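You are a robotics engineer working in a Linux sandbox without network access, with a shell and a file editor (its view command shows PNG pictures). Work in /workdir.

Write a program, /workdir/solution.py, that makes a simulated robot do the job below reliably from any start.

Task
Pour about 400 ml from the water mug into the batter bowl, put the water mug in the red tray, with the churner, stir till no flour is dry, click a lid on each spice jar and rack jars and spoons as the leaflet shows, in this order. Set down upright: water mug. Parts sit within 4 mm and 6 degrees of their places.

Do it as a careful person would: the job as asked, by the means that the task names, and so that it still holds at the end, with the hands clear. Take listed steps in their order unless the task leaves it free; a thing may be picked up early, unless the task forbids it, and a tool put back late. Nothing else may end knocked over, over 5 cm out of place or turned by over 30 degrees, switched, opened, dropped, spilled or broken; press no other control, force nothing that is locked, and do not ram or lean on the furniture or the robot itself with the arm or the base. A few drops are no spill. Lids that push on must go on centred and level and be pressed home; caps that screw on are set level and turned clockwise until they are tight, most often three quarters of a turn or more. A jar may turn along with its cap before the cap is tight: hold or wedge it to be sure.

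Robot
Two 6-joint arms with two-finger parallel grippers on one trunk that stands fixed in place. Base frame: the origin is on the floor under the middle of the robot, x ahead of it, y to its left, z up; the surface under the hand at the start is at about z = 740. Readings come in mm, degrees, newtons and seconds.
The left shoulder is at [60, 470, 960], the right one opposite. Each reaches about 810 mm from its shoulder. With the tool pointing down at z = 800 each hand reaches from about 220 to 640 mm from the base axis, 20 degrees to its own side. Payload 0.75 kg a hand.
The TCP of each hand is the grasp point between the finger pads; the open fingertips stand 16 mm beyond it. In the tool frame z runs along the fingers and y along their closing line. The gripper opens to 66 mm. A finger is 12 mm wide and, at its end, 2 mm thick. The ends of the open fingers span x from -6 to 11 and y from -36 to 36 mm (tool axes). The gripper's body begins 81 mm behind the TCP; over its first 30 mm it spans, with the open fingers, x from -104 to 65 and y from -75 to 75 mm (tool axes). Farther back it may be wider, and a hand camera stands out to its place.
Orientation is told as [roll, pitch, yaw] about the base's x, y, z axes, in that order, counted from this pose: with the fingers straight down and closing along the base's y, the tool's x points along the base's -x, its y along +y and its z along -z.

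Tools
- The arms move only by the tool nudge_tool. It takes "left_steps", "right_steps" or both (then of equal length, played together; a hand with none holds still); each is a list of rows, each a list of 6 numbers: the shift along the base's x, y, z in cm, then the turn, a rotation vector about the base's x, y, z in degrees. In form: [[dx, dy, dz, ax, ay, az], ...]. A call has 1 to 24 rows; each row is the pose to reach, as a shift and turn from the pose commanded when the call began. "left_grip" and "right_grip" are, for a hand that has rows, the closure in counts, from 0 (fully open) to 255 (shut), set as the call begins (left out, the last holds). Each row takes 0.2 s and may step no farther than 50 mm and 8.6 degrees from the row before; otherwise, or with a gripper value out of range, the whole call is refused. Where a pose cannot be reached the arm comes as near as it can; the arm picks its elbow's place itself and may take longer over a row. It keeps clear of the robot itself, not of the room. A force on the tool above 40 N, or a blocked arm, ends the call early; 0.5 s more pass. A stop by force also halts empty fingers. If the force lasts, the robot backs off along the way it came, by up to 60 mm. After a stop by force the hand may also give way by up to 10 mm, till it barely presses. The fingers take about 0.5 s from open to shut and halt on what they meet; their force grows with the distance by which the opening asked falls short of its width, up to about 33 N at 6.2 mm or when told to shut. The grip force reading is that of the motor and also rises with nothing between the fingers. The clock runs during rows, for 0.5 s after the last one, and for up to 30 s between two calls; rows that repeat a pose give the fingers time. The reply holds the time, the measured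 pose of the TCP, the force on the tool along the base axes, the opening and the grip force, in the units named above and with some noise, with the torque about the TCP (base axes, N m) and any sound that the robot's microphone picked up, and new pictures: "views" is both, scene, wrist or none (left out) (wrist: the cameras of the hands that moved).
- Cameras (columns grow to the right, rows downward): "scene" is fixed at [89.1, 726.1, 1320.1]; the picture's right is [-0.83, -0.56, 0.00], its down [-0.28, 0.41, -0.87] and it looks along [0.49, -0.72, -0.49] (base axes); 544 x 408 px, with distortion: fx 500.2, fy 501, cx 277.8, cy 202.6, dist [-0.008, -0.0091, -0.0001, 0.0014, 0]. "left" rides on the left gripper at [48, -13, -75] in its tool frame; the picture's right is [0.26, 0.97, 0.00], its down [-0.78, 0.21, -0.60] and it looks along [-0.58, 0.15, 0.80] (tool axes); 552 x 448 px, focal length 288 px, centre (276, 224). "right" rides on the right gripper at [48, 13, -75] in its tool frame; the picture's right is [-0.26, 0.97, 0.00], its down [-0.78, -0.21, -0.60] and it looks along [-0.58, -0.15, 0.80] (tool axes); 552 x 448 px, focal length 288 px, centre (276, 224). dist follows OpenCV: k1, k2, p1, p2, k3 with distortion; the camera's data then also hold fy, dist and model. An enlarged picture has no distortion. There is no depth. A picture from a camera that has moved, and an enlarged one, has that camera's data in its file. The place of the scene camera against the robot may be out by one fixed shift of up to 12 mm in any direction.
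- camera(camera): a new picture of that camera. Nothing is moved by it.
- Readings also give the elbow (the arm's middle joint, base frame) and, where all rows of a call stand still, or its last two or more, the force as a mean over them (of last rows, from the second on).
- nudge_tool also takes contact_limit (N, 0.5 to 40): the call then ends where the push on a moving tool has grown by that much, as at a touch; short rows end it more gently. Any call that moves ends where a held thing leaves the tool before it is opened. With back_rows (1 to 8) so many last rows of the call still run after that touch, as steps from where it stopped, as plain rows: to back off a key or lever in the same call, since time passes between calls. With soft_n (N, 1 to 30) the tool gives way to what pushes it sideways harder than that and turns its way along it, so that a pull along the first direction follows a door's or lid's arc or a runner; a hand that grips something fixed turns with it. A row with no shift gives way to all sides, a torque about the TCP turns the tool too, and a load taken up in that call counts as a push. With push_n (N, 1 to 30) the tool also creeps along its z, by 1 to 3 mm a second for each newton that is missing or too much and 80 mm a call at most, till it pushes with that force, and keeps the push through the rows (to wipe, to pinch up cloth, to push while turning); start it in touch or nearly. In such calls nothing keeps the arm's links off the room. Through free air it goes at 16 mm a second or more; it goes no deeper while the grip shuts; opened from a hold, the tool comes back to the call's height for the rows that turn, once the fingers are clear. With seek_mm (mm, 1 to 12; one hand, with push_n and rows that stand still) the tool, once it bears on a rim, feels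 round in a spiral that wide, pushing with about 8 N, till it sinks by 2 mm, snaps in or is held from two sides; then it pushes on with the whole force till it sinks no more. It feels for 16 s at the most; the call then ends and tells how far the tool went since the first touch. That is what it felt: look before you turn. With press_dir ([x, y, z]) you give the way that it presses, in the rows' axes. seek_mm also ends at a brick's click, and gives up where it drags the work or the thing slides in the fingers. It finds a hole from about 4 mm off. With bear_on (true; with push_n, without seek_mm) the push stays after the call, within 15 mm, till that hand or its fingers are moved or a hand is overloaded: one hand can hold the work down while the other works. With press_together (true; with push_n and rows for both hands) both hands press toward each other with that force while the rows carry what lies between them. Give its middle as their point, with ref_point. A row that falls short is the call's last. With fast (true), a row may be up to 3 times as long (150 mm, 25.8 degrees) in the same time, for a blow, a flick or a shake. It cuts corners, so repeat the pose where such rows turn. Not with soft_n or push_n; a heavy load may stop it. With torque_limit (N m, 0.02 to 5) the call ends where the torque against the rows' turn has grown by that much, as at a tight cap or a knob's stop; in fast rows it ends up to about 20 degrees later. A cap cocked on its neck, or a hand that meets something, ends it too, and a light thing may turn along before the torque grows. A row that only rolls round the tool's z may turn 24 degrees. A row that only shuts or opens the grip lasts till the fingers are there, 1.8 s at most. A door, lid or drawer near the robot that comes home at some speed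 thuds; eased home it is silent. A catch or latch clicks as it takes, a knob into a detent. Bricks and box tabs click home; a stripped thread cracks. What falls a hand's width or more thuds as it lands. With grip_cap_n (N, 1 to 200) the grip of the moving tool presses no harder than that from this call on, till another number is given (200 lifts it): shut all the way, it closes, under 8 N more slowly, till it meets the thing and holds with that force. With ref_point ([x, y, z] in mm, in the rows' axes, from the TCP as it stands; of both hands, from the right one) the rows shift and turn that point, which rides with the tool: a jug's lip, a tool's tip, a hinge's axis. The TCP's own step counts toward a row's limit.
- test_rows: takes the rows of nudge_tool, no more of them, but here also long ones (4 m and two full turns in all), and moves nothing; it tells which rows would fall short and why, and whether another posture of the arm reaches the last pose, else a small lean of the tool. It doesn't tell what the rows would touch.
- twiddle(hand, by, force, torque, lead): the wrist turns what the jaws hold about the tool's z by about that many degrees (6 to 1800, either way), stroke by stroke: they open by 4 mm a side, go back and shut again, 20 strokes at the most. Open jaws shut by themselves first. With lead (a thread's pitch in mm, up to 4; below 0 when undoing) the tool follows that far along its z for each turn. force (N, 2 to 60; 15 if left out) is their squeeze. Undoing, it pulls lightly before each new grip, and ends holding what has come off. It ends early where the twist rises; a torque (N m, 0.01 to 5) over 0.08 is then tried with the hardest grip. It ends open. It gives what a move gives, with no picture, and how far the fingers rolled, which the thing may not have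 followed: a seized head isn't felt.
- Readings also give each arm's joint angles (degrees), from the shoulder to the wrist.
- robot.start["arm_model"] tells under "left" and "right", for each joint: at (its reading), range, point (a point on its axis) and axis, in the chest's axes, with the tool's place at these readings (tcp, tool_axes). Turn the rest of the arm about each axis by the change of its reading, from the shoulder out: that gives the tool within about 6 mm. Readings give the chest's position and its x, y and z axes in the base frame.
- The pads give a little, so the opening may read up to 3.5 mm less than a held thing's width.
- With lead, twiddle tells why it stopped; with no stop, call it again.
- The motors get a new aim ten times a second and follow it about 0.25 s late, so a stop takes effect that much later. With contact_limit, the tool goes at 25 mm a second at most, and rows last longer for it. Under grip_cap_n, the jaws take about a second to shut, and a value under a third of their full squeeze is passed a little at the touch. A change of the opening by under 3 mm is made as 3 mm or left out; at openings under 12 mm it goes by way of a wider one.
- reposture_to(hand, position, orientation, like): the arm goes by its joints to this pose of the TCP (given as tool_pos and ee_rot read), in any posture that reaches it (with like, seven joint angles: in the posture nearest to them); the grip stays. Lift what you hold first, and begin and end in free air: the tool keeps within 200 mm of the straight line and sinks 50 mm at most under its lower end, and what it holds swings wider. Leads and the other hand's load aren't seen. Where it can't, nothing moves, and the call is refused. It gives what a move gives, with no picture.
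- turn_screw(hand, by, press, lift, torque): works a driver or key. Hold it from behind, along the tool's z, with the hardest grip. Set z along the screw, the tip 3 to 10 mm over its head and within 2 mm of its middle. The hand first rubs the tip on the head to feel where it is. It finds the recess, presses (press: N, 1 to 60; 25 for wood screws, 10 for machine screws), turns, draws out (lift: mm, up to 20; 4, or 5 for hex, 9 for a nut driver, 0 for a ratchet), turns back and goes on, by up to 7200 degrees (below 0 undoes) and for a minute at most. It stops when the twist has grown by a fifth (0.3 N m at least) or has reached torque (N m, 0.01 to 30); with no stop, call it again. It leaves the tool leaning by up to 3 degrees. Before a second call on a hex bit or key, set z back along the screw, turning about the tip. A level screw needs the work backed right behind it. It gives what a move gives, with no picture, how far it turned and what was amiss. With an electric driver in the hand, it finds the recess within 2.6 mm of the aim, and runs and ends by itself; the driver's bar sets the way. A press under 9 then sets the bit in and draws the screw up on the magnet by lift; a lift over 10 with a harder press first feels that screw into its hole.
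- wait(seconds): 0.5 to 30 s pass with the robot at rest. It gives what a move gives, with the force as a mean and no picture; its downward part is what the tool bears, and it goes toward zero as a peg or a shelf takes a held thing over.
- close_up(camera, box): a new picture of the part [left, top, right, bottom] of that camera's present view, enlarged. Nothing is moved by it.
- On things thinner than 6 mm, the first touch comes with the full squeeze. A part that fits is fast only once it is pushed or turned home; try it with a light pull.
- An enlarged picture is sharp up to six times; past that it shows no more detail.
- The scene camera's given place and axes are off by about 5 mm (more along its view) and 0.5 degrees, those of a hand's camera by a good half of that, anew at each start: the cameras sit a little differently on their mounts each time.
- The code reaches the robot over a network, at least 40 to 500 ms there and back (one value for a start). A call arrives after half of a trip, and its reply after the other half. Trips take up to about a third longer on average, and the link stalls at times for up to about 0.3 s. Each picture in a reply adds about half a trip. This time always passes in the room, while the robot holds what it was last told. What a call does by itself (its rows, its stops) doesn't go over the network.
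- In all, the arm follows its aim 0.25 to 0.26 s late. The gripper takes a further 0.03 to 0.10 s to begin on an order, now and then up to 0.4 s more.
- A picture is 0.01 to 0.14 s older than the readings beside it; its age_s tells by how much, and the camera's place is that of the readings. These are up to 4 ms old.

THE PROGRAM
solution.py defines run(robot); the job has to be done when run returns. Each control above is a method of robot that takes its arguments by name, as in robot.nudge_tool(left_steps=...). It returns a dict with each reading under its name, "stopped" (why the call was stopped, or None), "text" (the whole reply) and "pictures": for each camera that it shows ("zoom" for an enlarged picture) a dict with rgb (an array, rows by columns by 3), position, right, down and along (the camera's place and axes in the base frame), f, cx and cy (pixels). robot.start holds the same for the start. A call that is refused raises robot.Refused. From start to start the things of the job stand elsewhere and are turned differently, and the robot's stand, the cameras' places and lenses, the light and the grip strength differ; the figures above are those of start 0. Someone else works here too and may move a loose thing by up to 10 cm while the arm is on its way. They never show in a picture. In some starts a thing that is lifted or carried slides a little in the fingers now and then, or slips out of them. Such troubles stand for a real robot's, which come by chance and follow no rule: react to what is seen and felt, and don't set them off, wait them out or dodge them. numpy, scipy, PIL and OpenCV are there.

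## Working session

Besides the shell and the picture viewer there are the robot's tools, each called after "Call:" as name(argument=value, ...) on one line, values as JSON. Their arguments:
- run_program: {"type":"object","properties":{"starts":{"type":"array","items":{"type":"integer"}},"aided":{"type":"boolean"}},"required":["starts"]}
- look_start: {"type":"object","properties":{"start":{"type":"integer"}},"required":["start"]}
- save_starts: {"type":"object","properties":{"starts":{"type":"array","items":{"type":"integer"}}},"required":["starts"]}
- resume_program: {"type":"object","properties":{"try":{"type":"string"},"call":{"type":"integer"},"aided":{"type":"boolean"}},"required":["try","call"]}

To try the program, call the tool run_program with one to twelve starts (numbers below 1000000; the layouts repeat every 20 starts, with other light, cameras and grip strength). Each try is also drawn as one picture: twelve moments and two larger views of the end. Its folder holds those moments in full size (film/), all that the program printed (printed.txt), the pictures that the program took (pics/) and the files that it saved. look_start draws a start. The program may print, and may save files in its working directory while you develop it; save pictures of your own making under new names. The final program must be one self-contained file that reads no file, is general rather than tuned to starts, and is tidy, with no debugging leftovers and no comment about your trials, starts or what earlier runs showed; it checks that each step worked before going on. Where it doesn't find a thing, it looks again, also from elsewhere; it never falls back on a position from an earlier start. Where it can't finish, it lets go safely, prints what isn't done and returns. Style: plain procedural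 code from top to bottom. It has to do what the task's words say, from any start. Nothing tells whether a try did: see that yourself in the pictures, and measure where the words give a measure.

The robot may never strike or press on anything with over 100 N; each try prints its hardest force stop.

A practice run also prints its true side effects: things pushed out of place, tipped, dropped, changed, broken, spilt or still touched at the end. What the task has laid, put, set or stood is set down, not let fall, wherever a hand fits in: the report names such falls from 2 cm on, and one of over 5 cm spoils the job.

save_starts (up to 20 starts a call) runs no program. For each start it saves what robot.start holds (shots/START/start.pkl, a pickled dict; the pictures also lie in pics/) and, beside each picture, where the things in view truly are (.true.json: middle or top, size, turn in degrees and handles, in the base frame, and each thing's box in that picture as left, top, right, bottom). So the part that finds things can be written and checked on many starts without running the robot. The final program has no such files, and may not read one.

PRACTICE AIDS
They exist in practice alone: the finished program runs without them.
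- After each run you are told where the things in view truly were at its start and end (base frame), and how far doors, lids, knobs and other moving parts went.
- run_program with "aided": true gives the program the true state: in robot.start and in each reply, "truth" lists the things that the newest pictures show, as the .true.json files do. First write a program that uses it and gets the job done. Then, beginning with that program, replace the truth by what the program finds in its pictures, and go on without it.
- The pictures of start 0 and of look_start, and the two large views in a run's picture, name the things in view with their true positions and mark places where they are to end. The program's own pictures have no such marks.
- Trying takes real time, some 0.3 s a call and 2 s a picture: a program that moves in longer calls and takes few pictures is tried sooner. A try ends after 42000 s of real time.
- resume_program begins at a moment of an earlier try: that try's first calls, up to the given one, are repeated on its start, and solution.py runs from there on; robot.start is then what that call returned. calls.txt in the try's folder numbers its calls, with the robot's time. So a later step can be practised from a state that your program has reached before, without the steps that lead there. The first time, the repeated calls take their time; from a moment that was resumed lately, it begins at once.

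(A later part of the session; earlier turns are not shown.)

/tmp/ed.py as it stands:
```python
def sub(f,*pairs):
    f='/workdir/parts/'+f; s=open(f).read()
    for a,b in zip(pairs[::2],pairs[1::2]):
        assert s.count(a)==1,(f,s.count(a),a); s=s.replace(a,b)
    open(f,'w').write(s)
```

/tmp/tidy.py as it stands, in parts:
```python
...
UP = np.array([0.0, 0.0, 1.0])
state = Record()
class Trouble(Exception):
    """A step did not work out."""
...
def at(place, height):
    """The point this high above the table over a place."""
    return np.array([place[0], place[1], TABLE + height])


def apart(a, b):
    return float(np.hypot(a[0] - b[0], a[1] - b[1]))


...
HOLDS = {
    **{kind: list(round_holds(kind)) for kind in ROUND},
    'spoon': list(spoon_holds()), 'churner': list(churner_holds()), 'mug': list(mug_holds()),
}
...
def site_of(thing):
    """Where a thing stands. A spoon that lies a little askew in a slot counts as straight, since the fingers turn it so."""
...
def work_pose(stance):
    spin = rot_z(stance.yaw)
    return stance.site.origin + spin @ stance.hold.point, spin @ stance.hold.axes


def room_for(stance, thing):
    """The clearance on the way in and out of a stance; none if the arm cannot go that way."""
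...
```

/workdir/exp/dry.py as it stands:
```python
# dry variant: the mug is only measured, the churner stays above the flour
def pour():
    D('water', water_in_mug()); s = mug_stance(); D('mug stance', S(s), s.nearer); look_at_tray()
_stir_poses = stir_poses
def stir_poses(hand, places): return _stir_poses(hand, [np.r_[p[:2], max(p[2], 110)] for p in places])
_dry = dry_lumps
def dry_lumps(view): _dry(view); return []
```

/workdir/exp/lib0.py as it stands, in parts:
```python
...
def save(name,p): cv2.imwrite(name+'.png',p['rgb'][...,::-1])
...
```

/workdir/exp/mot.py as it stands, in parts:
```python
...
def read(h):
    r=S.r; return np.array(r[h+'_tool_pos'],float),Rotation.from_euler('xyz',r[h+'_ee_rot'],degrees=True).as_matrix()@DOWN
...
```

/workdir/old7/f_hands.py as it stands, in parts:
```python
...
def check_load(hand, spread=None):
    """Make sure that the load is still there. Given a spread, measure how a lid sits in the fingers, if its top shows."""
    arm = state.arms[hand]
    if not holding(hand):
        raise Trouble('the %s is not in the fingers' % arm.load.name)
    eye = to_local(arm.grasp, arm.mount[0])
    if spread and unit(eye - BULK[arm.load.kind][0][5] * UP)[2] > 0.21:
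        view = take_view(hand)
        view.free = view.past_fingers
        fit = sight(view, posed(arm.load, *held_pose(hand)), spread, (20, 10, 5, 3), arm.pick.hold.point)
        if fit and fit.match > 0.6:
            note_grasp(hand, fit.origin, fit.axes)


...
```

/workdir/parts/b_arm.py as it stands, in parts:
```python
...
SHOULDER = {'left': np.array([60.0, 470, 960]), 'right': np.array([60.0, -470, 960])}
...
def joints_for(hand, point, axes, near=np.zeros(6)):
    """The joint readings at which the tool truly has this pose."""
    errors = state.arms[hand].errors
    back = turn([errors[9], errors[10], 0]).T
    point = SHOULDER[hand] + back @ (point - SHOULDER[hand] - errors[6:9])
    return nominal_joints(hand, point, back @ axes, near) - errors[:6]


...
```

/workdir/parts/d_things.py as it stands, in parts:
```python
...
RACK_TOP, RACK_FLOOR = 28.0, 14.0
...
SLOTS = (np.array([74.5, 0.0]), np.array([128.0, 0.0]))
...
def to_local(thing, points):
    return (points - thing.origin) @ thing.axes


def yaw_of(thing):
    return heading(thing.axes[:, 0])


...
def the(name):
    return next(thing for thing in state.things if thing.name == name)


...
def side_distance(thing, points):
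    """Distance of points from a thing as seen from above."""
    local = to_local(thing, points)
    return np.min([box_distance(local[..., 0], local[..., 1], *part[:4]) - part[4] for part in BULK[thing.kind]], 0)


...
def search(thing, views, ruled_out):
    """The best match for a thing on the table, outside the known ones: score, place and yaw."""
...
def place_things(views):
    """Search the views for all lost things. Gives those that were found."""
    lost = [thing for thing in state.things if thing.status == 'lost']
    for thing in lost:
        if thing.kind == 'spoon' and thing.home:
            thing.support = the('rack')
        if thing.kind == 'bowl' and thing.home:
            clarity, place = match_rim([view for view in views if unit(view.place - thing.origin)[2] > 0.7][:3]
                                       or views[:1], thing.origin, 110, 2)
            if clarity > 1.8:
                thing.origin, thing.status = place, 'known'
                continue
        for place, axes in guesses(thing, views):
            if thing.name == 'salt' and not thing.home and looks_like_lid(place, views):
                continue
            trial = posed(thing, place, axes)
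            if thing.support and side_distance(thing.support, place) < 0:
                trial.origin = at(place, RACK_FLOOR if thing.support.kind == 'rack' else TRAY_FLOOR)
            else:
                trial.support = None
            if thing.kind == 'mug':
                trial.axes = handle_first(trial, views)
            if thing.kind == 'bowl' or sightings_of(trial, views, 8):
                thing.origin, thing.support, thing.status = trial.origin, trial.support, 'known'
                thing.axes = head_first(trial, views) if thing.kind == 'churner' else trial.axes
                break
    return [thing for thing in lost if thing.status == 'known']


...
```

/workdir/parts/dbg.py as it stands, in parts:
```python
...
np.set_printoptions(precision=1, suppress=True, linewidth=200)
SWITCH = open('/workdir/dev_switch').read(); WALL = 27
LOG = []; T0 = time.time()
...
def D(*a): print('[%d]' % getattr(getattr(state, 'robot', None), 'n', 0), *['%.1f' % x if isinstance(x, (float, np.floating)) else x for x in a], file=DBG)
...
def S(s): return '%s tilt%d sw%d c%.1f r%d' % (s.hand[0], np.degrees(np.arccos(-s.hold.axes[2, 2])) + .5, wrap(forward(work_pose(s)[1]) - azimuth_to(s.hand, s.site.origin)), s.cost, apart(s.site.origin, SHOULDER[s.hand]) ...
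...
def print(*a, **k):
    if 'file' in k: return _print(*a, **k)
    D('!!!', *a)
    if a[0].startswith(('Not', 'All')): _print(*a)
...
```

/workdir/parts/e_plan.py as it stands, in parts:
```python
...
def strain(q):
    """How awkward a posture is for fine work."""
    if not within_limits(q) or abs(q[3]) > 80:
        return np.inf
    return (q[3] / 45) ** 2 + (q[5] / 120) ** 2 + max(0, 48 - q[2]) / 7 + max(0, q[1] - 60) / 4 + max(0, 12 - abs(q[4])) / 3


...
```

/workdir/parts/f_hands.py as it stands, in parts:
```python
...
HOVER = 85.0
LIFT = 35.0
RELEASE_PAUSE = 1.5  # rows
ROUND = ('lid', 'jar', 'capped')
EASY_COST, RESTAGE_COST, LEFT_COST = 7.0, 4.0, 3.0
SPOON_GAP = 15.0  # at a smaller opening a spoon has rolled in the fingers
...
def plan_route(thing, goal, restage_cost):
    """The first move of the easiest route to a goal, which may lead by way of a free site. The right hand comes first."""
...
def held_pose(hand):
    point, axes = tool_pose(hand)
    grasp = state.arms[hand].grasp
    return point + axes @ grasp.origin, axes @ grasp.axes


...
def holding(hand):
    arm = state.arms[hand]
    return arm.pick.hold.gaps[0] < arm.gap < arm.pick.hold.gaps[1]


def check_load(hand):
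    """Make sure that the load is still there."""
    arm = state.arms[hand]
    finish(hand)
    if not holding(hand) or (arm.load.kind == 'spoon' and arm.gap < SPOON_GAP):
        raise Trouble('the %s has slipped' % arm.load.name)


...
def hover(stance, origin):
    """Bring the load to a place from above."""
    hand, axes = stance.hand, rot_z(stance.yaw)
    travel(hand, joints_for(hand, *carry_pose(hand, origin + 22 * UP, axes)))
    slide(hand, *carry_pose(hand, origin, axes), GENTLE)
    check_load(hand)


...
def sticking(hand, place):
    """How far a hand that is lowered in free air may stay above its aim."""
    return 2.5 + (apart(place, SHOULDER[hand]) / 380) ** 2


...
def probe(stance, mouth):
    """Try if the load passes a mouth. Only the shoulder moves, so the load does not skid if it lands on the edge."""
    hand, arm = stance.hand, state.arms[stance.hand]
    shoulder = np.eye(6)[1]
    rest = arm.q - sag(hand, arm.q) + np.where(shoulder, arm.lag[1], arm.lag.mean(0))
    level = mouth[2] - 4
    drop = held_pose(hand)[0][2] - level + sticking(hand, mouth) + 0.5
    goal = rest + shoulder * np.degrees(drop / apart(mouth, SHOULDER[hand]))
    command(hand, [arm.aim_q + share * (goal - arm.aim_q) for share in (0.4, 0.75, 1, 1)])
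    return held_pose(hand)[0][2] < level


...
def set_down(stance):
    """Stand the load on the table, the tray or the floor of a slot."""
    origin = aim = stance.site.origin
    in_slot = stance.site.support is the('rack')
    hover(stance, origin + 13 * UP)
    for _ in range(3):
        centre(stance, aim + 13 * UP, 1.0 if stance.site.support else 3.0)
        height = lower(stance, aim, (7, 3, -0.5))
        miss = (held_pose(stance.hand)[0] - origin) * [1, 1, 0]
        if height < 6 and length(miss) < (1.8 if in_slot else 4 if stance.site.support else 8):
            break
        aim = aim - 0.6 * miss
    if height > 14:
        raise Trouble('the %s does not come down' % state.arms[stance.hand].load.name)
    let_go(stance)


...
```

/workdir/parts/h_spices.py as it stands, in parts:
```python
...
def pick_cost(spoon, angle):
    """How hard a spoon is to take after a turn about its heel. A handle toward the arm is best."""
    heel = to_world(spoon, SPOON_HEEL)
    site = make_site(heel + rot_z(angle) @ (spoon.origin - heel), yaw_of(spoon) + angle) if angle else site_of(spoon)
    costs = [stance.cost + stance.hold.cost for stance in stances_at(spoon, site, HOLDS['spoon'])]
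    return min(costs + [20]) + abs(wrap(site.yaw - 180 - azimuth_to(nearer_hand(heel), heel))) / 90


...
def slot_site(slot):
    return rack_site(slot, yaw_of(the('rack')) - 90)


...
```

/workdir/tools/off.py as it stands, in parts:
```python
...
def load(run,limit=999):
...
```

```bash
cd /workdir; for s in 187 195 193 199 186; do echo "== $s"; awk '/===== rack the/{f=1} /===== rack spoon/{f=0} f' runs/032_start$s/dbg.txt | tr -s ' ' | awk '/=====/{if(n>=3)printf "%s", buf; buf=""; n=0} {if($0!~/settle/ && $0!~/seen/)buf=buf substr($0,1,120) "\n"} /probe False/{n++} END{if(n>=3)printf "%s", buf}'; done
```

```text
== 187
[161] ===== rack the chilli jar sim 385.8 cpu 44.3 wall 9.6
[161] GRIP chilli r tilt35 sw-8 c0.5 r543
[162] sight chilli match 0.97 shown 1.00 [ 0.2 0.1 -0.8] [ 0. -0. -0.6] d 219.5
[163] sight chilli match 0.97 shown 1.00 [-0.7 0.5 -0.1] [-0. -0. -0.] d 167.2
[165] gap 46.5 off [1.7 0.2 1.1] [-3.6 -4.5 1. ]
[166] sight rack match 0.92 shown 0.33 [0. 0.1 0.1] [ 0. -0. -0.2] d 198.5
[166] sight chilli match 0.69 shown 0.53 [-0. 0. 1.1] [0. 0. 0.] d 128.9
[166] PUT chilli r tilt35 sw0 c0.0 r692
[169] probe False [ 0.5 0.8 -1.6 0.5 -0.1] [-13.4 -6.4 7.7]
[173] probe False [ 0.6 0.3 -3.7 0.8 -0.2] [2. 0.8 3.4]
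[175] probe False [ 2.4 -0.3 1.2 0.1 0. ] [-11.8 -6.9 6.9]
[178] probe False [ 2.3 1.8 -0.5 0.7 -0. ] [-11.1 -5.2 7.1]
[183] probe False [ 0.5 -1.1 -1.9 0.7 0. ] [-8.1 -5.3 3.9]
[187] probe False [ 2.1 1.6 -0.5 -0. -0. ] [-4.2 -1.8 8.2]
[190] probe True [ 0.5 -1.5 -4.9 0.6 0.2] [-0.8 -0.1 1.5]
[191] lower [-1.5] [ 0.5 -1.5 9.1 0.6 0.2] -> [ 3. -1.1 1.2 -0.5 0. ] [4.3 1.8 7.9]
[191] ===== rack the mustard jar sim 431.6 cpu 44.8 wall 10.6
[191] GRIP mustard r tilt28 sw0 c0.1 r464
[192] sight mustard match 0.83 shown 1.00 [ 0.4 -0.7 -0.6] [ 0. -0. -0.2] d 215.4
[193] sight mustard match 0.73 shown 1.00 [ 0.3 0.3 -0.3] [-0. -0. -0.] d 169.2
[195] gap 46.8 off [ 3.2 0.5 -1.8] [-4. -0.3 1.2]
[196] sight rack match 0.98 shown 0.53 [-0.5 -0.1 -0.2] [ 0. -0. -0.1] d 254.6
[196] sight mustard match 0.80 shown 0.50 [-0. -0. 0.5] [-0. 0. -0.] d 130.4
[196] PUT mustard r tilt28 sw7 c0.0 r662
[201] probe False [ 3. -1.5 -0.8 0.3 0.3] [-8.7 -5.5 7.1]
[203] probe False [-0.8 -0.1 -1.3 0.4 -0.1] [-6.7 -2.3 5.6]
[206] probe False [ 0.3 -0.4 -0.9 0.6 -0. ] [-6.9 -3. 6.8]
[210] probe False [ 1.2 -0.7 -0.5 0.4 0. ] [-6.3 -2.5 6.5]
[216] probe False [ 1.6 0.8 -0.3 0.2 -0.3] [-8.9 -3.6 8.6]
[221] probe False [ 2.4 -0.1 -0.1 0.4 -0.1] [-4.5 -1.2 7. ]
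[224] probe False [ 2.5 0.9 0.3 0.5 -0.2] [-10.1 -4.1 5.5]
[229] probe False [ 0.9 0.5 -0.8 0.3 -0.1] [-7.1 -3.8 7. ]
[233] probe False [ 1.6 0.1 -0.2 0.2 -0.2] [-2.3 -1.9 8.1]
[233] !!! While trying to rack the mustard jar: the rack is not where it was.
[238] FIND 3 []
[238] PUT mustard r tilt28 sw0 c0.1 r463
[244] lower (7, 3, -0.5) [ 0. 0.3 14. 0.3 -0.1] -> [-1. 0.2 0.5 -0.3 -0.1] [ 0.6 -0.4 4.6]
[244] GRIP mustard r tilt28 sw0 c0.2 r462
[245] sight mustard match 0.83 shown 1.00 [ 0.4 -1.1 -0.5] [-0. -0. 0.] d 217.3
[246] sight mustard match 0.77 shown 1.00 [-0.1 0.2 -0.3] [ 0. -0. 0.] d 170.5
[249] gap 46.5 off [ 2.6 -0.1 -0.8] [-2.2 -1.9 1.7]
[250] sight rack match 0.98 shown 0.53 [-0.8 -0.1 -0.4] [ 0. -0. -0.2] d 252.3
[250] sight mustard match 0.57 shown 0.47 [ 0. -0. 0.2] [ 0. -0. -0.] d 131.1
[250] PUT mustard r tilt28 sw7 c0.0 r662
[256] probe True [-0.9 -0.2 -6.3 1.1 -0.1] [-4.5 -1.4 1.4]
[257] lower [-1.5] [-0.9 -0.2 7.7 1.1 -0.1] -> [-0.4 0.6 0. -0.1 -0.2] [14.1 5.5 -3.9]
== 195
[202] ===== rack the mustard jar sim 427.4 cpu 48.6 wall 10.7
[202] GRIP mustard r tilt28 sw8 c1.0 r441
[203] sight mustard match 0.93 shown 1.00 [ 0.4 -0.1 -0.6] [-0. -0. -0.] d 210.5
[204] sight mustard match 0.93 shown 1.00 [ 0. -0.3 -0.2] [-0. -0. -0.] d 161.1
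[207] gap 46.6 off [0.8 0.3 0.2] [2. 0.3 0.7]
[208] sight rack match 1.00 shown 0.47 [-0.3 0. -0. ] [ 0. -0. -0.3] d 250.2
[208] sight mustard match 0.59 shown 0.57 [ 0. -0. -0.7] [-0. -0. 0.] d 125.8
[208] PUT mustard r tilt28 sw7 c0.1 r664
[212] probe False [ 0.5 0. -1.1 0.4 -0.3] [-8.9 -5.2 4.6]
[217] probe False [ 2. -0. -0.7 0.4 -0.2] [-10. -5.4 3.4]
[219] probe False [ 0.8 0.3 -1.4 0.2 -0.3] [1.4 0.3 2.3]
[223] probe False [ 3.3 -0.2 -1.8 0.3 0. ] [-9.5 -4.9 5.7]
[226] probe False [ 0.4 -0. -1.3 0.4 -0.1] [-2. -1.2 6.2]
[230] probe False [ 1.8 -0.1 -1.3 0.2 -0.2] [-8.1 -4.8 6.7]
[233] probe False [-0.1 -0.1 -1.5 0.5 -0.2] [-4.3 -3.4 6.2]
[236] probe False [ 0.7 -0.9 -1.7 0.4 0.1] [-4. -3. 6.8]
[239] probe False [-0.6 0.1 -3. 0.6 -0. ] [-8.6 -4. 5.1]
[239] !!! While trying to rack the mustard jar: the rack is not where it was.
[244] FIND 3 []
[244] PUT mustard r tilt28 sw7 c1.0 r441
[249] lower (7, 3, -0.5) [-0.5 -0.2 13. 0.1 0.1] -> [ 1.1 -0.9 0.9 -0.3 0. ] [-1.1 -0.3 6.4]
[249] GRIP mustard r tilt28 sw8 c1.0 r442
[250] sight mustard match 0.97 shown 1.00 [-5. -0.4 -0.2] [-0. -0. -0.] d 211.2
[251] sight mustard match 0.90 shown 1.00 [-0.1 -0. -0.3] [ 0. -0. -0.] d 162.1
[253] gap 46.6 off [ 2.2 0.1 -1.3] [-3.1 -0.5 2.8]
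[254] sight rack match 1.00 shown 0.48 [-0.2 -0.3 -0.3] [ 0. -0. -0.1] d 249.1
[254] sight mustard match 0.53 shown 0.50 [-0. -0. 0.7] [-0. -0. -0.] d 124.5
[254] PUT mustard r tilt28 sw7 c0.0 r663
[258] probe False [-0.6 0.2 -4. 1.1 -0.2] [-3.5 -1.9 0.9]
[261] probe False [ 0.7 0.6 -1.7 0.4 -0.2] [-6.9 -3.4 2.1]
[265] probe False [ 0.9 0.5 -1.9 0.4 -0.2] [-8.2 -5.5 6.9]
[269] probe True [ -0.4 1.9 -10.2 0.9 -0.4] [-2.4 -1.4 1.8]
[270] lower [-1.5] [-0.4 1.9 3.8 0.9 -0.4] -> [ 0.8 1.7 -0.5 -0.2 -0.1] [11.4 7.1 -3.7]
== 193
[176] ===== rack the mustard jar sim 398.8 cpu 48.1 wall 9.9
[176] GRIP mustard r tilt28 sw64 c2.4 r266
[177] sight mustard match 0.93 shown 1.00 [-0.7 0.8 -0. ] [-0. 0. -0.] d 215.8
[178] sight mustard match 1.00 shown 1.00 [ 0.7 -0.3 -0.1] [ 0. 0. -0.] d 167.5
[180] gap 46.4 off [-1.2 0.2 -1.5] [ 2.5 -0.4 1.7]
[181] sight rack match 1.00 shown 0.53 [-0.1 0.1 0.3] [ 0. -0. -0.2] d 257.0
[181] sight mustard match 0.47 shown 0.50 [-0. -0. 0.6] [ 0. 0. -0.] d 130.0
[181] PUT mustard r tilt28 sw8 c0.5 r677
[186] probe False [-0.3 0.5 -2. 0.9 -0.3] [-3.7 -1.8 4.7]
[189] probe False [-0.1 0.7 -1.5 0.9 -0.2] [-3.9 -1.3 4.4]
[192] probe False [-1. 0.5 -4. 1.2 -0.2] [2.4 1.6 2.9]
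[195] probe False [ 0.2 1.3 -2.7 0.8 -0.2] [-11.2 -4.7 5.3]
[197] probe False [ 0.8 0.2 -1.8 0.4 -0.2] [-3.7 -2.1 5.6]
[200] probe False [ 1.3 2.2 -2.5 0.4 -0.2] [-10.2 -3.3 4.2]
[204] probe False [-0.1 0.3 -2.2 0.6 -0.4] [-5.9 -2.9 4.6]
[207] probe False [ 0.7 -0.1 -1.3 0.4 -0.1] [-9.7 -4.1 7.3]
[210] probe True [-0.3 0.4 -4.3 0.9 0.2] [-3.7 -1.3 4.7]
[211] lower [-1.5] [-0.3 0.4 9.7 0.9 0.2] -> [ 0.7 0.3 0.5 -0. 0.1] [13.7 6.3 -2.2]
== 199
[140] ===== rack the turmeric jar sim 345.5 cpu 44.4 wall 8.7
[140] GRIP turmeric r tilt49 sw8 c0.4 r315
[141] sight turmeric match 0.93 shown 1.00 [-0.8 -0.1 -0. ] [ 0. -0. -0.] d 215.4
[144] sight turmeric match 0.90 shown 1.00 [-0.2 0.2 0.2] [ 0. -0. 0.] d 153.6
[146] gap 46.6 off [-0.3 0.3 -0.9] [-0.7 -0.7 1.8]
[148] REFUSED reposture_to it found no way there; nothing moved
[149] sight rack match 1.00 shown 0.23 [ 0.3 -0.3 0.5] [ 0. -0. 0.2] d 217.1
[149] PUT turmeric r tilt49 sw0 c1.3 r736
[153] probe False [-0.1 0.2 -3. 0.7 -0.2] [-9. -5.5 5.1]
[157] probe False [ 0. -0.5 -1.2 0.2 0.1] [-3.6 -2.4 4.7]
[160] probe False [ 0.5 0.2 -2.1 0.4 -0.1] [-5.7 -4.8 5.8]
[163] probe False [ 0.7 1.3 -2.5 0.5 -0. ] [-5.9 -4.7 4.5]
[166] probe False [-0.1 -2. -2.3 0.6 0.4] [-3. -2. 4.5]
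[169] probe False [ 0.2 -1.9 -2. 0.6 0.4] [-7.8 -3.6 5.4]
[172] probe True [ -1.7 -2.1 -10.1 1.3 0.3] [-11.7 -6.8 1.3]
[173] lower [-1.5] [-1.7 -2.1 3.9 1.3 0.3] -> [ 1.1 -1.3 -0.9 -0.5 0.2] [3.9 2.9 1.5]
== 186
[268] ===== rack the cumin jar sim 590.5 cpu 56.8 wall 12.9
[268] GRIP cumin r tilt20 sw0 c0.0 r432
[269] sight cumin match 0.97 shown 1.00 [ 0.1 0.5 -0.1] [ 0. -0. -0.] d 171.4
[274] gap 46.4 off [-1.4 0.1 -0.1] [-1.2 -2.7 1.7]
[275] sight rack match 0.98 shown 0.40 [ 0.2 0.1 -0.1] [ 0. -0. -0.1] d 231.8
[275] sight cumin match 0.53 shown 0.57 [-0. -0. -0.1] [-0. 0. -0.] d 133.0
[275] PUT cumin r tilt20 sw8 c0.4 r648
[279] probe False [ 0.3 0.3 -3.9 0.8 -0. ] [1.2 1.7 1.5]
[282] probe False [ 1.1 -2.2 -0.5 0.2 0.2] [-7.3 -4. 4.3]
[287] probe False [ 0.6 0.2 -1.8 0.7 -0. ] [-13.3 -8.8 4.3]
[289] probe False [ 0.6 1.6 -2.5 0.5 -0. ] [-6.9 -4.4 2.5]
[293] probe False [ 0.2 1. -1. 0.7 -0.2] [0.4 0.4 2.5]
[297] probe False [-0. -0.6 -0.3 0.8 0.3] [-6.1 -4.3 5. ]
[301] probe True [-1.5 -1.4 -8.5 1.4 0.1] [-11.5 -7.4 0.9]
[302] lower [-1.5] [-1.5 -1.4 5.5 1.4 0.1] -> [ 2.3 -1.4 1.1 -0.4 0. ] [14.1 9.2 -2. ]
```

```bash
cd /workdir; cat tools/full.py; ls runs/032_start182/ck_*; cat > /tmp/d182.py <<'E'
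exec(open('/workdir/tools/full.py').read())
import pickle
n,d=pickle.load(open('/workdir/runs/032_start182/ck_282.pkl','rb')); vars(state).update(d)
sp=the('spoon 1'); rack=the('rack')
print(sp.status, sp.support and sp.support.name, sp.origin, yaw_of(sp), to_local(rack,sp.origin), yaw_of(rack))
site=site_of(sp); print(site.origin, site.yaw)
for hold in HOLDS['spoon']:
    st=Record(hand='right',hold=hold,site=site,yaw=site.yaw); q=joints_for('right',*work_pose(st))
    print(hold.cost, strain(q), room_for(st,sp), q.round())
E
python /tmp/d182.py
```

```text
# offline helpers with all parts
exec(open('/workdir/tools/off.py').read())
for _f in sorted(glob.glob('/workdir/parts/[e-z]_*.py')): exec(compile(open(_f).read(),_f,'exec'))
def pics(run,calls,first=0):
    st,log=pickle.load(open(f'/workdir/runs/{run}/log.pkl','rb'))
    return [list(dec(p)['rgb'][...,::-1] for p in log[c-1-first][2]['pictures'].values())[0] for c in calls]
def cks(run): return sorted(int(f.split('_')[-1][:-4]) for f in glob.glob('/workdir/runs/%s/ck_*'%run))
def ck_at(run,call): return ck(run+'/ck_%d'%max(c for c in cks(run) if c<=call))
RUNS={**{s-20:'021_start%d'%s for s in range(30,40)},**{s:'020_start%d'%s for s in (1,2,3,4,5,7,8,9)},0:'023_start40',6:'023_start46'}
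def surveyed(run):
    """state right after the survey, with the present perception (cached)"""
    import os
    f='/tmp/sv_%s.pkl'%run
    if not os.path.exists(f):
        n=ck(run+'/ck_%d'%cks(run)[1]); V=list(logviews(run,range(1,n+1)).values()); T=state.things; state.things=[]; find_leaflet(V); state.things=T
        m=the('mug'); m.axes=handle_first(m,V); pickle.dump(vars(state),open(f,'wb'))
    vars(state).update(pickle.load(open(f,'rb')))
def S(s): return '%s tilt%d sw%d c%.1f r%d' % (s.hand[0], np.degrees(np.arccos(-s.hold.axes[2, 2])) + .5, wrap(forward(work_pose(s)[1]) - azimuth_to(s.hand, s.site.origin)), s.cost, apart(s.site.origin, SHOULDER[s.hand])) if s else None
runs/032_start182/ck_105.pkl
runs/032_start182/ck_123.pkl
runs/032_start182/ck_131.pkl
runs/032_start182/ck_140.pkl
runs/032_start182/ck_159.pkl
runs/032_start182/ck_168.pkl
runs/032_start182/ck_175.pkl
runs/032_start182/ck_184.pkl
runs/032_start182/ck_191.pkl
runs/032_start182/ck_2.pkl
runs/032_start182/ck_201.pkl
runs/032_start182/ck_215.pkl
runs/032_start182/ck_236.pkl
runs/032_start182/ck_245.pkl
runs/032_start182/ck_25.pkl
runs/032_start182/ck_255.pkl
runs/032_start182/ck_265.pkl
runs/032_start182/ck_282.pkl
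runs/032_start182/ck_298.pkl
runs/032_start182/ck_30.pkl
runs/032_start182/ck_41.pkl
runs/032_start182/ck_50.pkl
runs/032_start182/ck_58.pkl
runs/032_start182/ck_67.pkl
runs/032_start182/ck_77.pkl
runs/032_start182/ck_91.pkl
known None [ 659.54 -314.97  740.  ] -174.0778788705395 [ 77.29 -33.09  -0.  ] -80.39855957435974
[ 659.54 -314.97  740.  ] -174.0778788705395
0.0 inf 0 [16. 70. 27. -3. 83. 10.]
0.390625 0.023843654409280112 0.0 [16. 57. 54. -5. 59. 12.]
1.5625 0.05523793863427676 0.0 [17. 51. 69. -9. 41. 15.]
3.515625 0.1894095033136192 0.0 [ 18.  47.  80. -17.  24.  24.]
6.25 2.3663027928168607 0.0 [ 18.  45.  89. -55.  10.  61.]
0.87890625 inf 0 [ 15.  79.  11.  -1. 105.  10.]
6.0 4.527428835743059 0.0 [  16.   65.   38.   -3.   77. -170.]
6.390625 inf 0 [  15.   78.   11.   -2.  101. -170.]
7.5625 inf 0 [  15.   79.   11.   -0.  110. -170.]
9.515625 inf 0 [  15.   80.   11.    1.  118. -170.]
12.25 inf 0 [  14.   82.   11.    3.  127. -170.]
6.87890625 1.9490710394071953 0.0 [  17.   51.   67.   -7.   48. -166.]
```

```bash
cd /workdir; cat > /tmp/pr.py <<'E'
import re,glob,numpy as np
def vec(s): return np.array([float(x) for x in s.split()])
R=[]
for f in sorted(glob.glob('runs/029_*/dbg.txt')+glob.glob('runs/03[12]_*/dbg.txt')):
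    on=False
    for l in open(f):
        if '=====' in l: on='rack the' in l
        if not on: continue
        m=re.search(r'PUT (\w+) (\w) tilt(\d+) sw(-?\d+) c\S+ r(\d+)',l)
        if m: cur=(int(m[3]),int(m[5])); k=0
        m=re.search(r'gap (\S+) off \[(.*?)\]',l)
        if m: off=vec(m[2])
        m=re.search(r'settle \[(.*?)\] (\d+) \[(.*?)\]',l)
        if m: st=vec(m[3]); ns=int(m[2])
        m=re.search(r'probe (\w+) \[(.*?)\] \[(.*?)\]',l)
        if m:
            p=vec(m[2]); F=vec(m[3]); R.append(np.r_[k,m[1]=='True',cur,st,ns,p,F[2],off,int(f[5:8])]); k+=1
R=np.array(R); np.save('/tmp/R.npy',R)
F=R[R[:,0]==0]; print(len(F),'first ok',F[:,1].mean())
for t in sorted(set(F[:,2])):
    G=F[F[:,2]==t]; print('tilt',t,len(G),'ok %.2f'%G[:,1].mean())
x=F[:,4]-0.3*F[:,6]
for a,b in ((-9,-1),(-1,-.5),(-.5,0),(0,.5),(.5,1),(1,9)):
    G=F[(x>=a)&(x<b)]; print('x',a,b,len(G),'ok %.2f'%G[:,1].mean() if len(G) else '')
for a,b in ((-9,-.7),(-.7,-.25),(-.25,.25),(.25,.7),(.7,9)):
    G=F[(F[:,5]>=a)&(F[:,5]<b)]; print('y',a,b,len(G),'ok %.2f'%G[:,1].mean() if len(G) else '')
for a,b in ((-9,-2),(-2,-1),(-1,0),(0,1),(1,2),(2,9)):
    G=F[(F[:,6]>=a)&(F[:,6]<b)]; print('z',a,b,len(G),'ok %.2f'%G[:,1].mean() if len(G) else '')
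np.set_printoptions(precision=1,suppress=True,linewidth=200)
print('failed first: tilt r | settle miss | n | probe | Fz | off')
for r in F[F[:,1]==0]: print(r[2:4],r[4:7],int(r[7]),r[8:13],r[13],r[14:17],int(r[17]))
print('z hist true',np.histogram(R[R[:,1]==1][:,10],np.arange(-14,-2))[0]); print('z hist false',np.histogram(R[R[:,1]==0][:,10],np.arange(-4.5,2,.5))[0])
for k in range(1,9): G=R[R[:,0]==k]; print(k,len(G),G[:,1].sum())
T=F[F[:,1]==1]; print('true mean',T[:,8:13].mean(0),T[:,8:13].std(0))
E
python /tmp/pr.py
```

```text
217 first ok 0.7603686635944701
tilt 0.0 2 ok 1.00
tilt 10.0 23 ok 0.70
tilt 20.0 52 ok 0.81
tilt 28.0 38 ok 0.61
tilt 35.0 18 ok 0.83
tilt 42.0 46 ok 0.87
tilt 49.0 37 ok 0.73
tilt 56.0 1 ok 0.00
x -9 -1 1 ok 0.00
x -1 -0.5 26 ok 0.69
x -0.5 0 81 ok 0.74
x 0 0.5 80 ok 0.84
x 0.5 1 26 ok 0.69
x 1 9 3 ok 0.67
y -9 -0.7 20 ok 0.80
y -0.7 -0.25 55 ok 0.71
y -0.25 0.25 64 ok 0.72
y 0.25 0.7 64 ok 0.81
y 0.7 9 14 ok 0.86
z -9 -2 34 ok 0.59
z -2 -1 41 ok 0.78
z -1 0 72 ok 0.83
z 0 1 37 ok 0.70
z 1 2 25 ok 0.84
z 2 9 8 ok 0.75
failed first: tilt r | settle miss | n | probe | Fz | off
[ 49. 731.] [ 0.2 -0.2 -1.9] 3 [ 2.2  0.5 -1.8  0.1 -0. ] 6.7 [ 1.6  0.2 -1.4] 29
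[ 56. 742.] [-0.5 -0.4 -0.3] 4 [ 0.2  1.9 -0.5  0.4 -0.9] 5.4 [-0.7 -0.1  0.5] 29
[ 42. 687.] [-1.2  0.6 -2.2] 2 [ 0.2 -0.  -2.6  0.3  0. ] 4.6 [0.2 0.2 0.3] 29
[ 28. 658.] [-0.9 -0.1 -1.4] 2 [-1.  -0.2 -0.9  0.5 -0.1] 3.6 [-0.9 -0.1  0. ] 29
[ 10. 597.] [-0.9  0.5 -1.2] 3 [-0.3 -0.6 -2.8  0.7 -0.1] 2.1 [ 1.6 -0.  -1.1] 29
[ 49. 739.] [0.  0.6 0.8] 4 [ 0.3 -0.8 -3.9  0.5  0.3] 2.5 [ 1.7 -0.3 -0.8] 29
[ 20. 647.] [ 0.3 -0.7  2. ] 5 [ 0.1 -1.2 -2.2  0.7  0.2] 2.7 [-0.7 -0.3 -0.9] 29
[ 35. 693.] [-0.8  0.1 -2.2] 1 [ 0.8 -0.2  0.1  0.3  0.3] 7.4 [ 2.4 -0.1 -0.8] 29
[ 28. 676.] [ 0.3 -0.4 -0.6] 3 [ 1.3 -0.2 -2.2  0.5  0.3] 7.1 [ 1.7 -0.2 -1. ] 29
[ 10. 602.] [ 0.1 -0.9 -1.2] 2 [ 0.8 -0.6 -2.4  0.5 -0.3] 7.4 [-1.9  0.  -2. ] 29
[ 28. 654.] [ 0.7 -0.8  0.5] 4 [ 0.6 -0.6 -1.6  0.4 -0.4] 5.8 [ 1.8 -0.  -0.6] 29
[ 35. 695.] [-0.   0.2  0.2] 3 [ 1.1  0.1 -2.1  0.3  0.1] 5.3 [-0.4  0.1  0.4] 29
[ 10. 602.] [-0.4  0.8 -1.1] 3 [ 1.5 -0.1 -0.6  0.5 -0. ] 9.5 [ 3.4  0.1 -0.8] 29
[ 49. 735.] [ 0.8 -0.4  2.1] 1 [ 1.9 -1.6 -0.5  0.3  0.4] 6.6 [-0.8  0.1 -0.4] 29
[ 42. 700.] [-0.6  0.2 -2.3] 2 [ 2.1  0.9 -1.2  0.3 -0.3] 7.8 [ 1.2 -0.2 -1.3] 29
[ 10. 610.] [-0.5 -0.4 -1.8] 2 [ 0.4 -0.6 -2.3  0.8 -0.2] 10.8 [ 1.3  0.1 -0. ] 29
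[ 49. 736.] [ 0.5 -0.7 -0. ] 2 [ 0.3 -0.3 -3.1  0.8  0. ] 6.8 [ 1.1  0.4 -1.1] 29
[ 28. 675.] [-0.2 -0.9 -1.9] 4 [ 0.5 -0.7 -2.4  0.2 -0.4] 3.2 [-0.4 -0.2 -1.3] 29
[ 20. 645.] [ 0.1  0.6 -0.1] 3 [-0.2 -0.5 -1.   0.9  0. ] 6.3 [-0.1 -0.2 -1.4] 29
[ 28. 668.] [-1.7  0.9 -3.7] 4 [-0.8  1.2 -1.7  0.7 -0.4] 3.2 [-0.1  0.2 -1.2] 31
[ 20. 641.] [-0.6 -0.4 -0.4] 4 [-0.3  0.1 -3.7  0.9 -0.3] 1.8 [-0.7  0.2  0.2] 31
[ 28. 683.] [ 0.1 -0.2 -2.4] 3 [ 0.1 -0.5 -2.9  0.5  0.4] 6.6 [ 0.4 -0.2 -1.2] 31
[ 10. 607.] [-0.5 -0.   0.5] 1 [ 0.5 -0.2 -0.7  0.6  0.1] 8.4 [2.7 0.2 0.4] 31
[ 28. 660.] [-0.9 -0.3 -2.4] 2 [ 0.4  0.  -1.7  0.4 -0.1] 3.4 [-3.  -0.2 -0.2] 31
[ 20. 644.] [ 0.2 -0.1 -1.8] 2 [ 0.4 -1.  -1.1  0.3  0.1] 3.4 [-1.  -0.1 -1.8] 31
[ 49. 734.] [-0.5  0.2 -1.5] 1 [ 0.7 -0.1 -1.3  0.5 -0.1] 2.7 [ 1.1 -0.4 -0.3] 31
[ 49. 693.] [-1.1 -0.4 -2.1] 2 [-0.4 -0.2 -3.2  0.2  0.3] 4.0 [ 0.8  0.4 -0.5] 31
[ 20. 640.] [-0.2 -0.5 -0.3] 2 [ 0.4 -0.2 -2.4  0.7 -0.3] 2.6 [-0.6  0.  -0.6] 31
[ 42. 686.] [-0.4 -0.4 -0.7] 2 [ 1.  -0.6 -1.3  0.7 -0.1] 8.5 [ 1.4  0.2 -1. ] 31
[ 20. 658.] [-0.2 -0.  -4. ] 4 [ 0.9 -0.4 -2.9  0.4 -0.2] 2.4 [ 1.9 -0.   2.6] 31
[ 28. 663.] [-0.1 -0.9 -0.8] 2 [ 1.  -0.3 -2.9  0.4  0.1] 4.4 [-1.2 -0.2 -1. ] 31
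[ 49. 729.] [ 0.1 -0.6 -0. ] 2 [ 0.   0.7 -1.3  0.6 -0.2] 7.0 [ 1.3 -0.1 -1.4] 31
[ 20. 638.] [-0.9  0.3 -2.1] 1 [-0.8 -0.  -1.2  0.8 -0. ] 8.6 [ 1.7  0.  -1.3] 31
[ 10. 602.] [ 0.7  0.4 -0.6] 2 [ 0.2  0.1 -1.   0.7 -0. ] 9.0 [ 2.8  0.1 -0.3] 31
[ 49. 731.] [-1.4  0.4 -3.7] 5 [-1.4  0.2 -2.1  0.6 -0.2] 2.6 [-1.   0.1  0. ] 31
[ 28. 676.] [-0.4 -0.5 -0. ] 1 [-0.3 -0.  -3.3  0.6 -0.1] 3.8 [-0.7  0.2 -0.4] 31
[ 10. 613.] [-2.7  0.4 -4.7] 6 [-1.1  0.3 -2.1  0.7 -0.4] 1.7 [2.6 0.1 0.2] 31
[ 42. 700.] [-0.3 -0.   1.8] 4 [-1.3 -0.  -4.   0.5 -0.5] 2.1 [ 2.2  0.  -2.1] 32
[ 42. 710.] [-0.5  0.3 -2.7] 2 [-0.1  0.  -2.3  0.4  0.1] 3.2 [ 0.5 -0.2 -0.4] 32
[ 20. 648.] [-0.4  0.   1. ] 2 [ 0.3  0.3 -3.9  0.8 -0. ] 1.5 [-1.4  0.1 -0.1] 32
[ 49. 726.] [0.4 0.1 0.7] 2 [-0.   0.1 -3.8  0.8  0.3] 3.4 [0.1 0.1 1.3] 32
[ 35. 692.] [ 0.3  0.2 -0.5] 1 [ 0.5  0.8 -1.6  0.5 -0.1] 7.7 [1.7 0.2 1.1] 32
[ 28. 662.] [ 0.8 -0.2 -0.5] 3 [ 3.  -1.5 -0.8  0.3  0.3] 7.1 [ 3.2  0.5 -1.8] 32
[ 28. 682.] [-0.6 -0.4 -1. ] 2 [ 0.2 -0.8 -4.   0.7  0. ] 1.5 [-0.2 -0.1 -0.5] 32
[ 42. 680.] [0.8 0.4 1. ] 1 [ 1.4 -0.9 -1.7  0.5  0.3] 5.3 [ 1.2  0.2 -1.6] 32
[ 28. 677.] [-1.6  0.3 -2.4] 3 [-0.3  0.5 -2.   0.9 -0.3] 4.7 [-1.2  0.2 -1.5] 32
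[ 28. 664.] [-1.3 -0.7 -3. ] 2 [ 0.5  0.  -1.1  0.4 -0.3] 4.6 [0.8 0.3 0.2] 32
[ 28. 663.] [-0.3 -0.   0.8] 2 [-0.6  0.2 -4.   1.1 -0.2] 0.9 [ 2.2  0.1 -1.3] 32
[ 20. 642.] [-0.4 -0.2 -0.8] 0 [-0.3 -0.1 -2.6  0.5 -0.1] 7.4 [ 2.8 -0.1 -0.4] 32
[ 49. 736.] [-0.  -0.   0.5] 2 [-0.1  0.2 -3.   0.7 -0.2] 5.1 [-0.3  0.3 -0.9] 32
[ 28. 678.] [-0.1  0.6  0.1] 5 [-0.9  0.6 -2.3  0.7 -0. ] 4.7 [ 0.9 -0.1 -0.3] 32
[ 20. 650.] [ 0.6 -0.7  1.4] 2 [-0.3  0.3 -3.1  0.8 -0.2] 3.4 [-0.3  0.1 -0.5] 32
z hist true [ 0  0  3  9 15 33 40 42 39 29  4]
z hist false [ 0 12  7 11 19 25 21 18 13  3  1  1]
1 52 23.0
2 29 12.0
3 17 9.0
4 8 1.0
5 7 0.0
6 7 3.0
7 4 0.0
8 4 1.0
true mean [-1.2 -0.1 -7.1  1.  -0.2] [0.8 0.5 1.7 0.3 0.3]
```

```bash
cd /workdir; python - <<'E'
exec(open('/workdir/tools/ed.py').read())
sub('f_hands.py',
"""    if not holding(hand) or (arm.load.kind == 'spoon' and arm.gap < SPOON_GAP):
        raise Trouble('the %s has slipped' % arm.load.name)
""","""    if not holding(hand):
        raise Trouble('the %s has slipped' % state.arms[hand].load.name)
""",
'''    """Make sure that the load is still there."""
    arm = state.arms[hand]
''','''    """Make sure that the load is still there."""
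''',
"""    hover(stance, origin + 13 * UP)
    for _""","""    hover(stance, origin + 13 * UP)
    if in_slot and state.arms[stance.hand].gap < SPOON_GAP:
        raise Trouble('the spoon has rolled in the fingers')
    for _""",
'''    """Try if the load passes a mouth. Only the shoulder moves, so the load does not skid if it lands on the edge."""
''','''    """Try if the load passes a mouth. Only the shoulder moves, so the load does not skid if it lands on the edge.

    A load that stops only a little too high may hang on the joint's friction, so it is aimed lower once more.
    """
''',
"""    level = mouth[2] - 4
    drop = held_pose(hand)[0][2] - level + sticking(hand, mouth) + 0.5
    goal = rest + shoulder * np.degrees(drop / apart(mouth, SHOULDER[hand]))
    command(hand, [arm.aim_q + share * (goal - arm.aim_q) for share in (0.4, 0.75, 1, 1)])
    return held_pose(hand)[0][2] < level
""","""    per_mm = shoulder * np.degrees(1 / apart(mouth, SHOULDER[hand]))
    goal = rest + per_mm * (held_pose(hand)[0][2] - mouth[2] + PASSED + sticking(hand, mouth) + 0.5)
    command(hand, [arm.aim_q + share * (goal - arm.aim_q) for share in (0.4, 0.75, 1, 1)])
    depth = mouth[2] - held_pose(hand)[0][2]
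    if PASSED / 2 < depth <= PASSED:
        command(hand, [goal + 4.5 * per_mm] * 2)
        return mouth[2] - held_pose(hand)[0][2] > depth + 2.2
    return depth > PASSED
""",
"LIFT = 35.0\n","LIFT = 35.0\nPASSED = 4.0  # how far under a mouth a load has surely passed it\n")
sub('d_things.py',"side_distance(thing.support, place) < 0:","side_distance(thing.support, place) <= 0:")
E
cat >> /tmp/d182.py <<'E'
sp.support=rack; sp.origin=at((652,-316),RACK_FLOOR)
pick,put=plan_route(sp,slot_site(SLOTS[0]),RESTAGE_COST); print(S(pick),S(put),pick_cost(sp,0))
E
python /tmp/d182.py | tail -1 &
python tools/mock.py 10 | sed 's/ X//g'; wait
cat >> exp/dry.py <<'E'
def pour(): pass
def stir(): pass
_command = command
def command(hand, aims, *a, **k):
    r = _command(hand, aims, *a, **k)
    if len(aims) == 2 and aims[0] is aims[1] and state.arms[hand].load and sys._getframe(1).f_code.co_name == 'probe': D('  second push')
    return r
E
sed -i 's/WALL = 27/WALL = 16/' parts/dbg.py; tools/mk.sh exp/dry.py
```

```text
r tilt20 sw-5 c0.0 r611 r tilt20 sw-4 c0.8 r652 0.4587028544649744
10 muggl muggl lid6r || chur:l0sw-30c0.1r468 !!All done. n15  [236. 123. 660.   2.]
```

```bash
cd /workdir; ls; ls parts; ls runs | tail -5; wc solution.py; tail -30 solution.py
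```

```text
dev_switch
exp
old10
old11
old3
old4
old5
old6
old7
old8
old9
parts
pics
runs
shots
solution.py
start0
tools
view
a_head.py
b_arm.py
c_view.py
d_things.py
dbg.py
e_plan.py
f_hands.py
g_batter.py
h_spices.py
i_run.py
032_start193
032_start195
032_start199
032_start200
032_start206
  2584  15811 120407 solution.py
hook('attempt', lambda w, *a: (checkpoint(w), D('=====', w, 'sim', state.robot.t, 'cpu', time.process_time(), 'wall', (time.time() - T0) / 60)))
hook('push', lambda t, l: (t.origin.copy(), yaw_of(t), D('PUSH', t.name, len(l), l[0], l[-1], TR(t))), lambda p, r, t, l: D('  pushed', t.name, p[0][:2], p[1], '->', t.origin[:2], yaw_of(t), TR(t)))
hook('probe', None, lambda p, r, s, m: D('  probe', r, rel(s, m), F(s.hand)))
hook('tip_mug', lambda s, w, rest: D('TIP', w, rest, tilt_keeping(rest), 'nearer', s.nearer, 'side', s.hold.side, 'sim', state.robot.t), lambda p, r, s, w, rest: D('  tipped sim', state.robot.t, 'wall', (time.time() - T0) / 60, state.arms[s.hand].gap))
hook('water_in_mug', None, lambda p, r: D('WATER', r))
_print = print
def print(*a, **k):
    if 'file' in k: return _print(*a, **k)
    D('!!!', *a)
    if a[0].startswith(('Not', 'All')): _print(*a)
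_run = run
def run(robot):
    try: main(robot)
    except Exception: D(traceback.format_exc()[-1200:]); _print('CRASH')
    D('END sim', state.robot.t, 'cpu', time.process_time()); dump()
def main(robot): _run(Proxy(robot))
# dry variant: the mug is only measured, the churner stays above the flour
def pour():
    D('water', water_in_mug()); s = mug_stance(); D('mug stance', S(s), s.nearer); look_at_tray()
_stir_poses = stir_poses
def stir_poses(hand, places): return _stir_poses(hand, [np.r_[p[:2], max(p[2], 110)] for p in places])
_dry = dry_lumps
def dry_lumps(view): _dry(view); return []
def pour(): pass
def stir(): pass
_command = command
def command(hand, aims, *a, **k):
    r = _command(hand, aims, *a, **k)
    if len(aims) == 2 and aims[0] is aims[1] and state.arms[hand].load and sys._getframe(1).f_code.co_name == 'probe': D('  second push')
    return r
```

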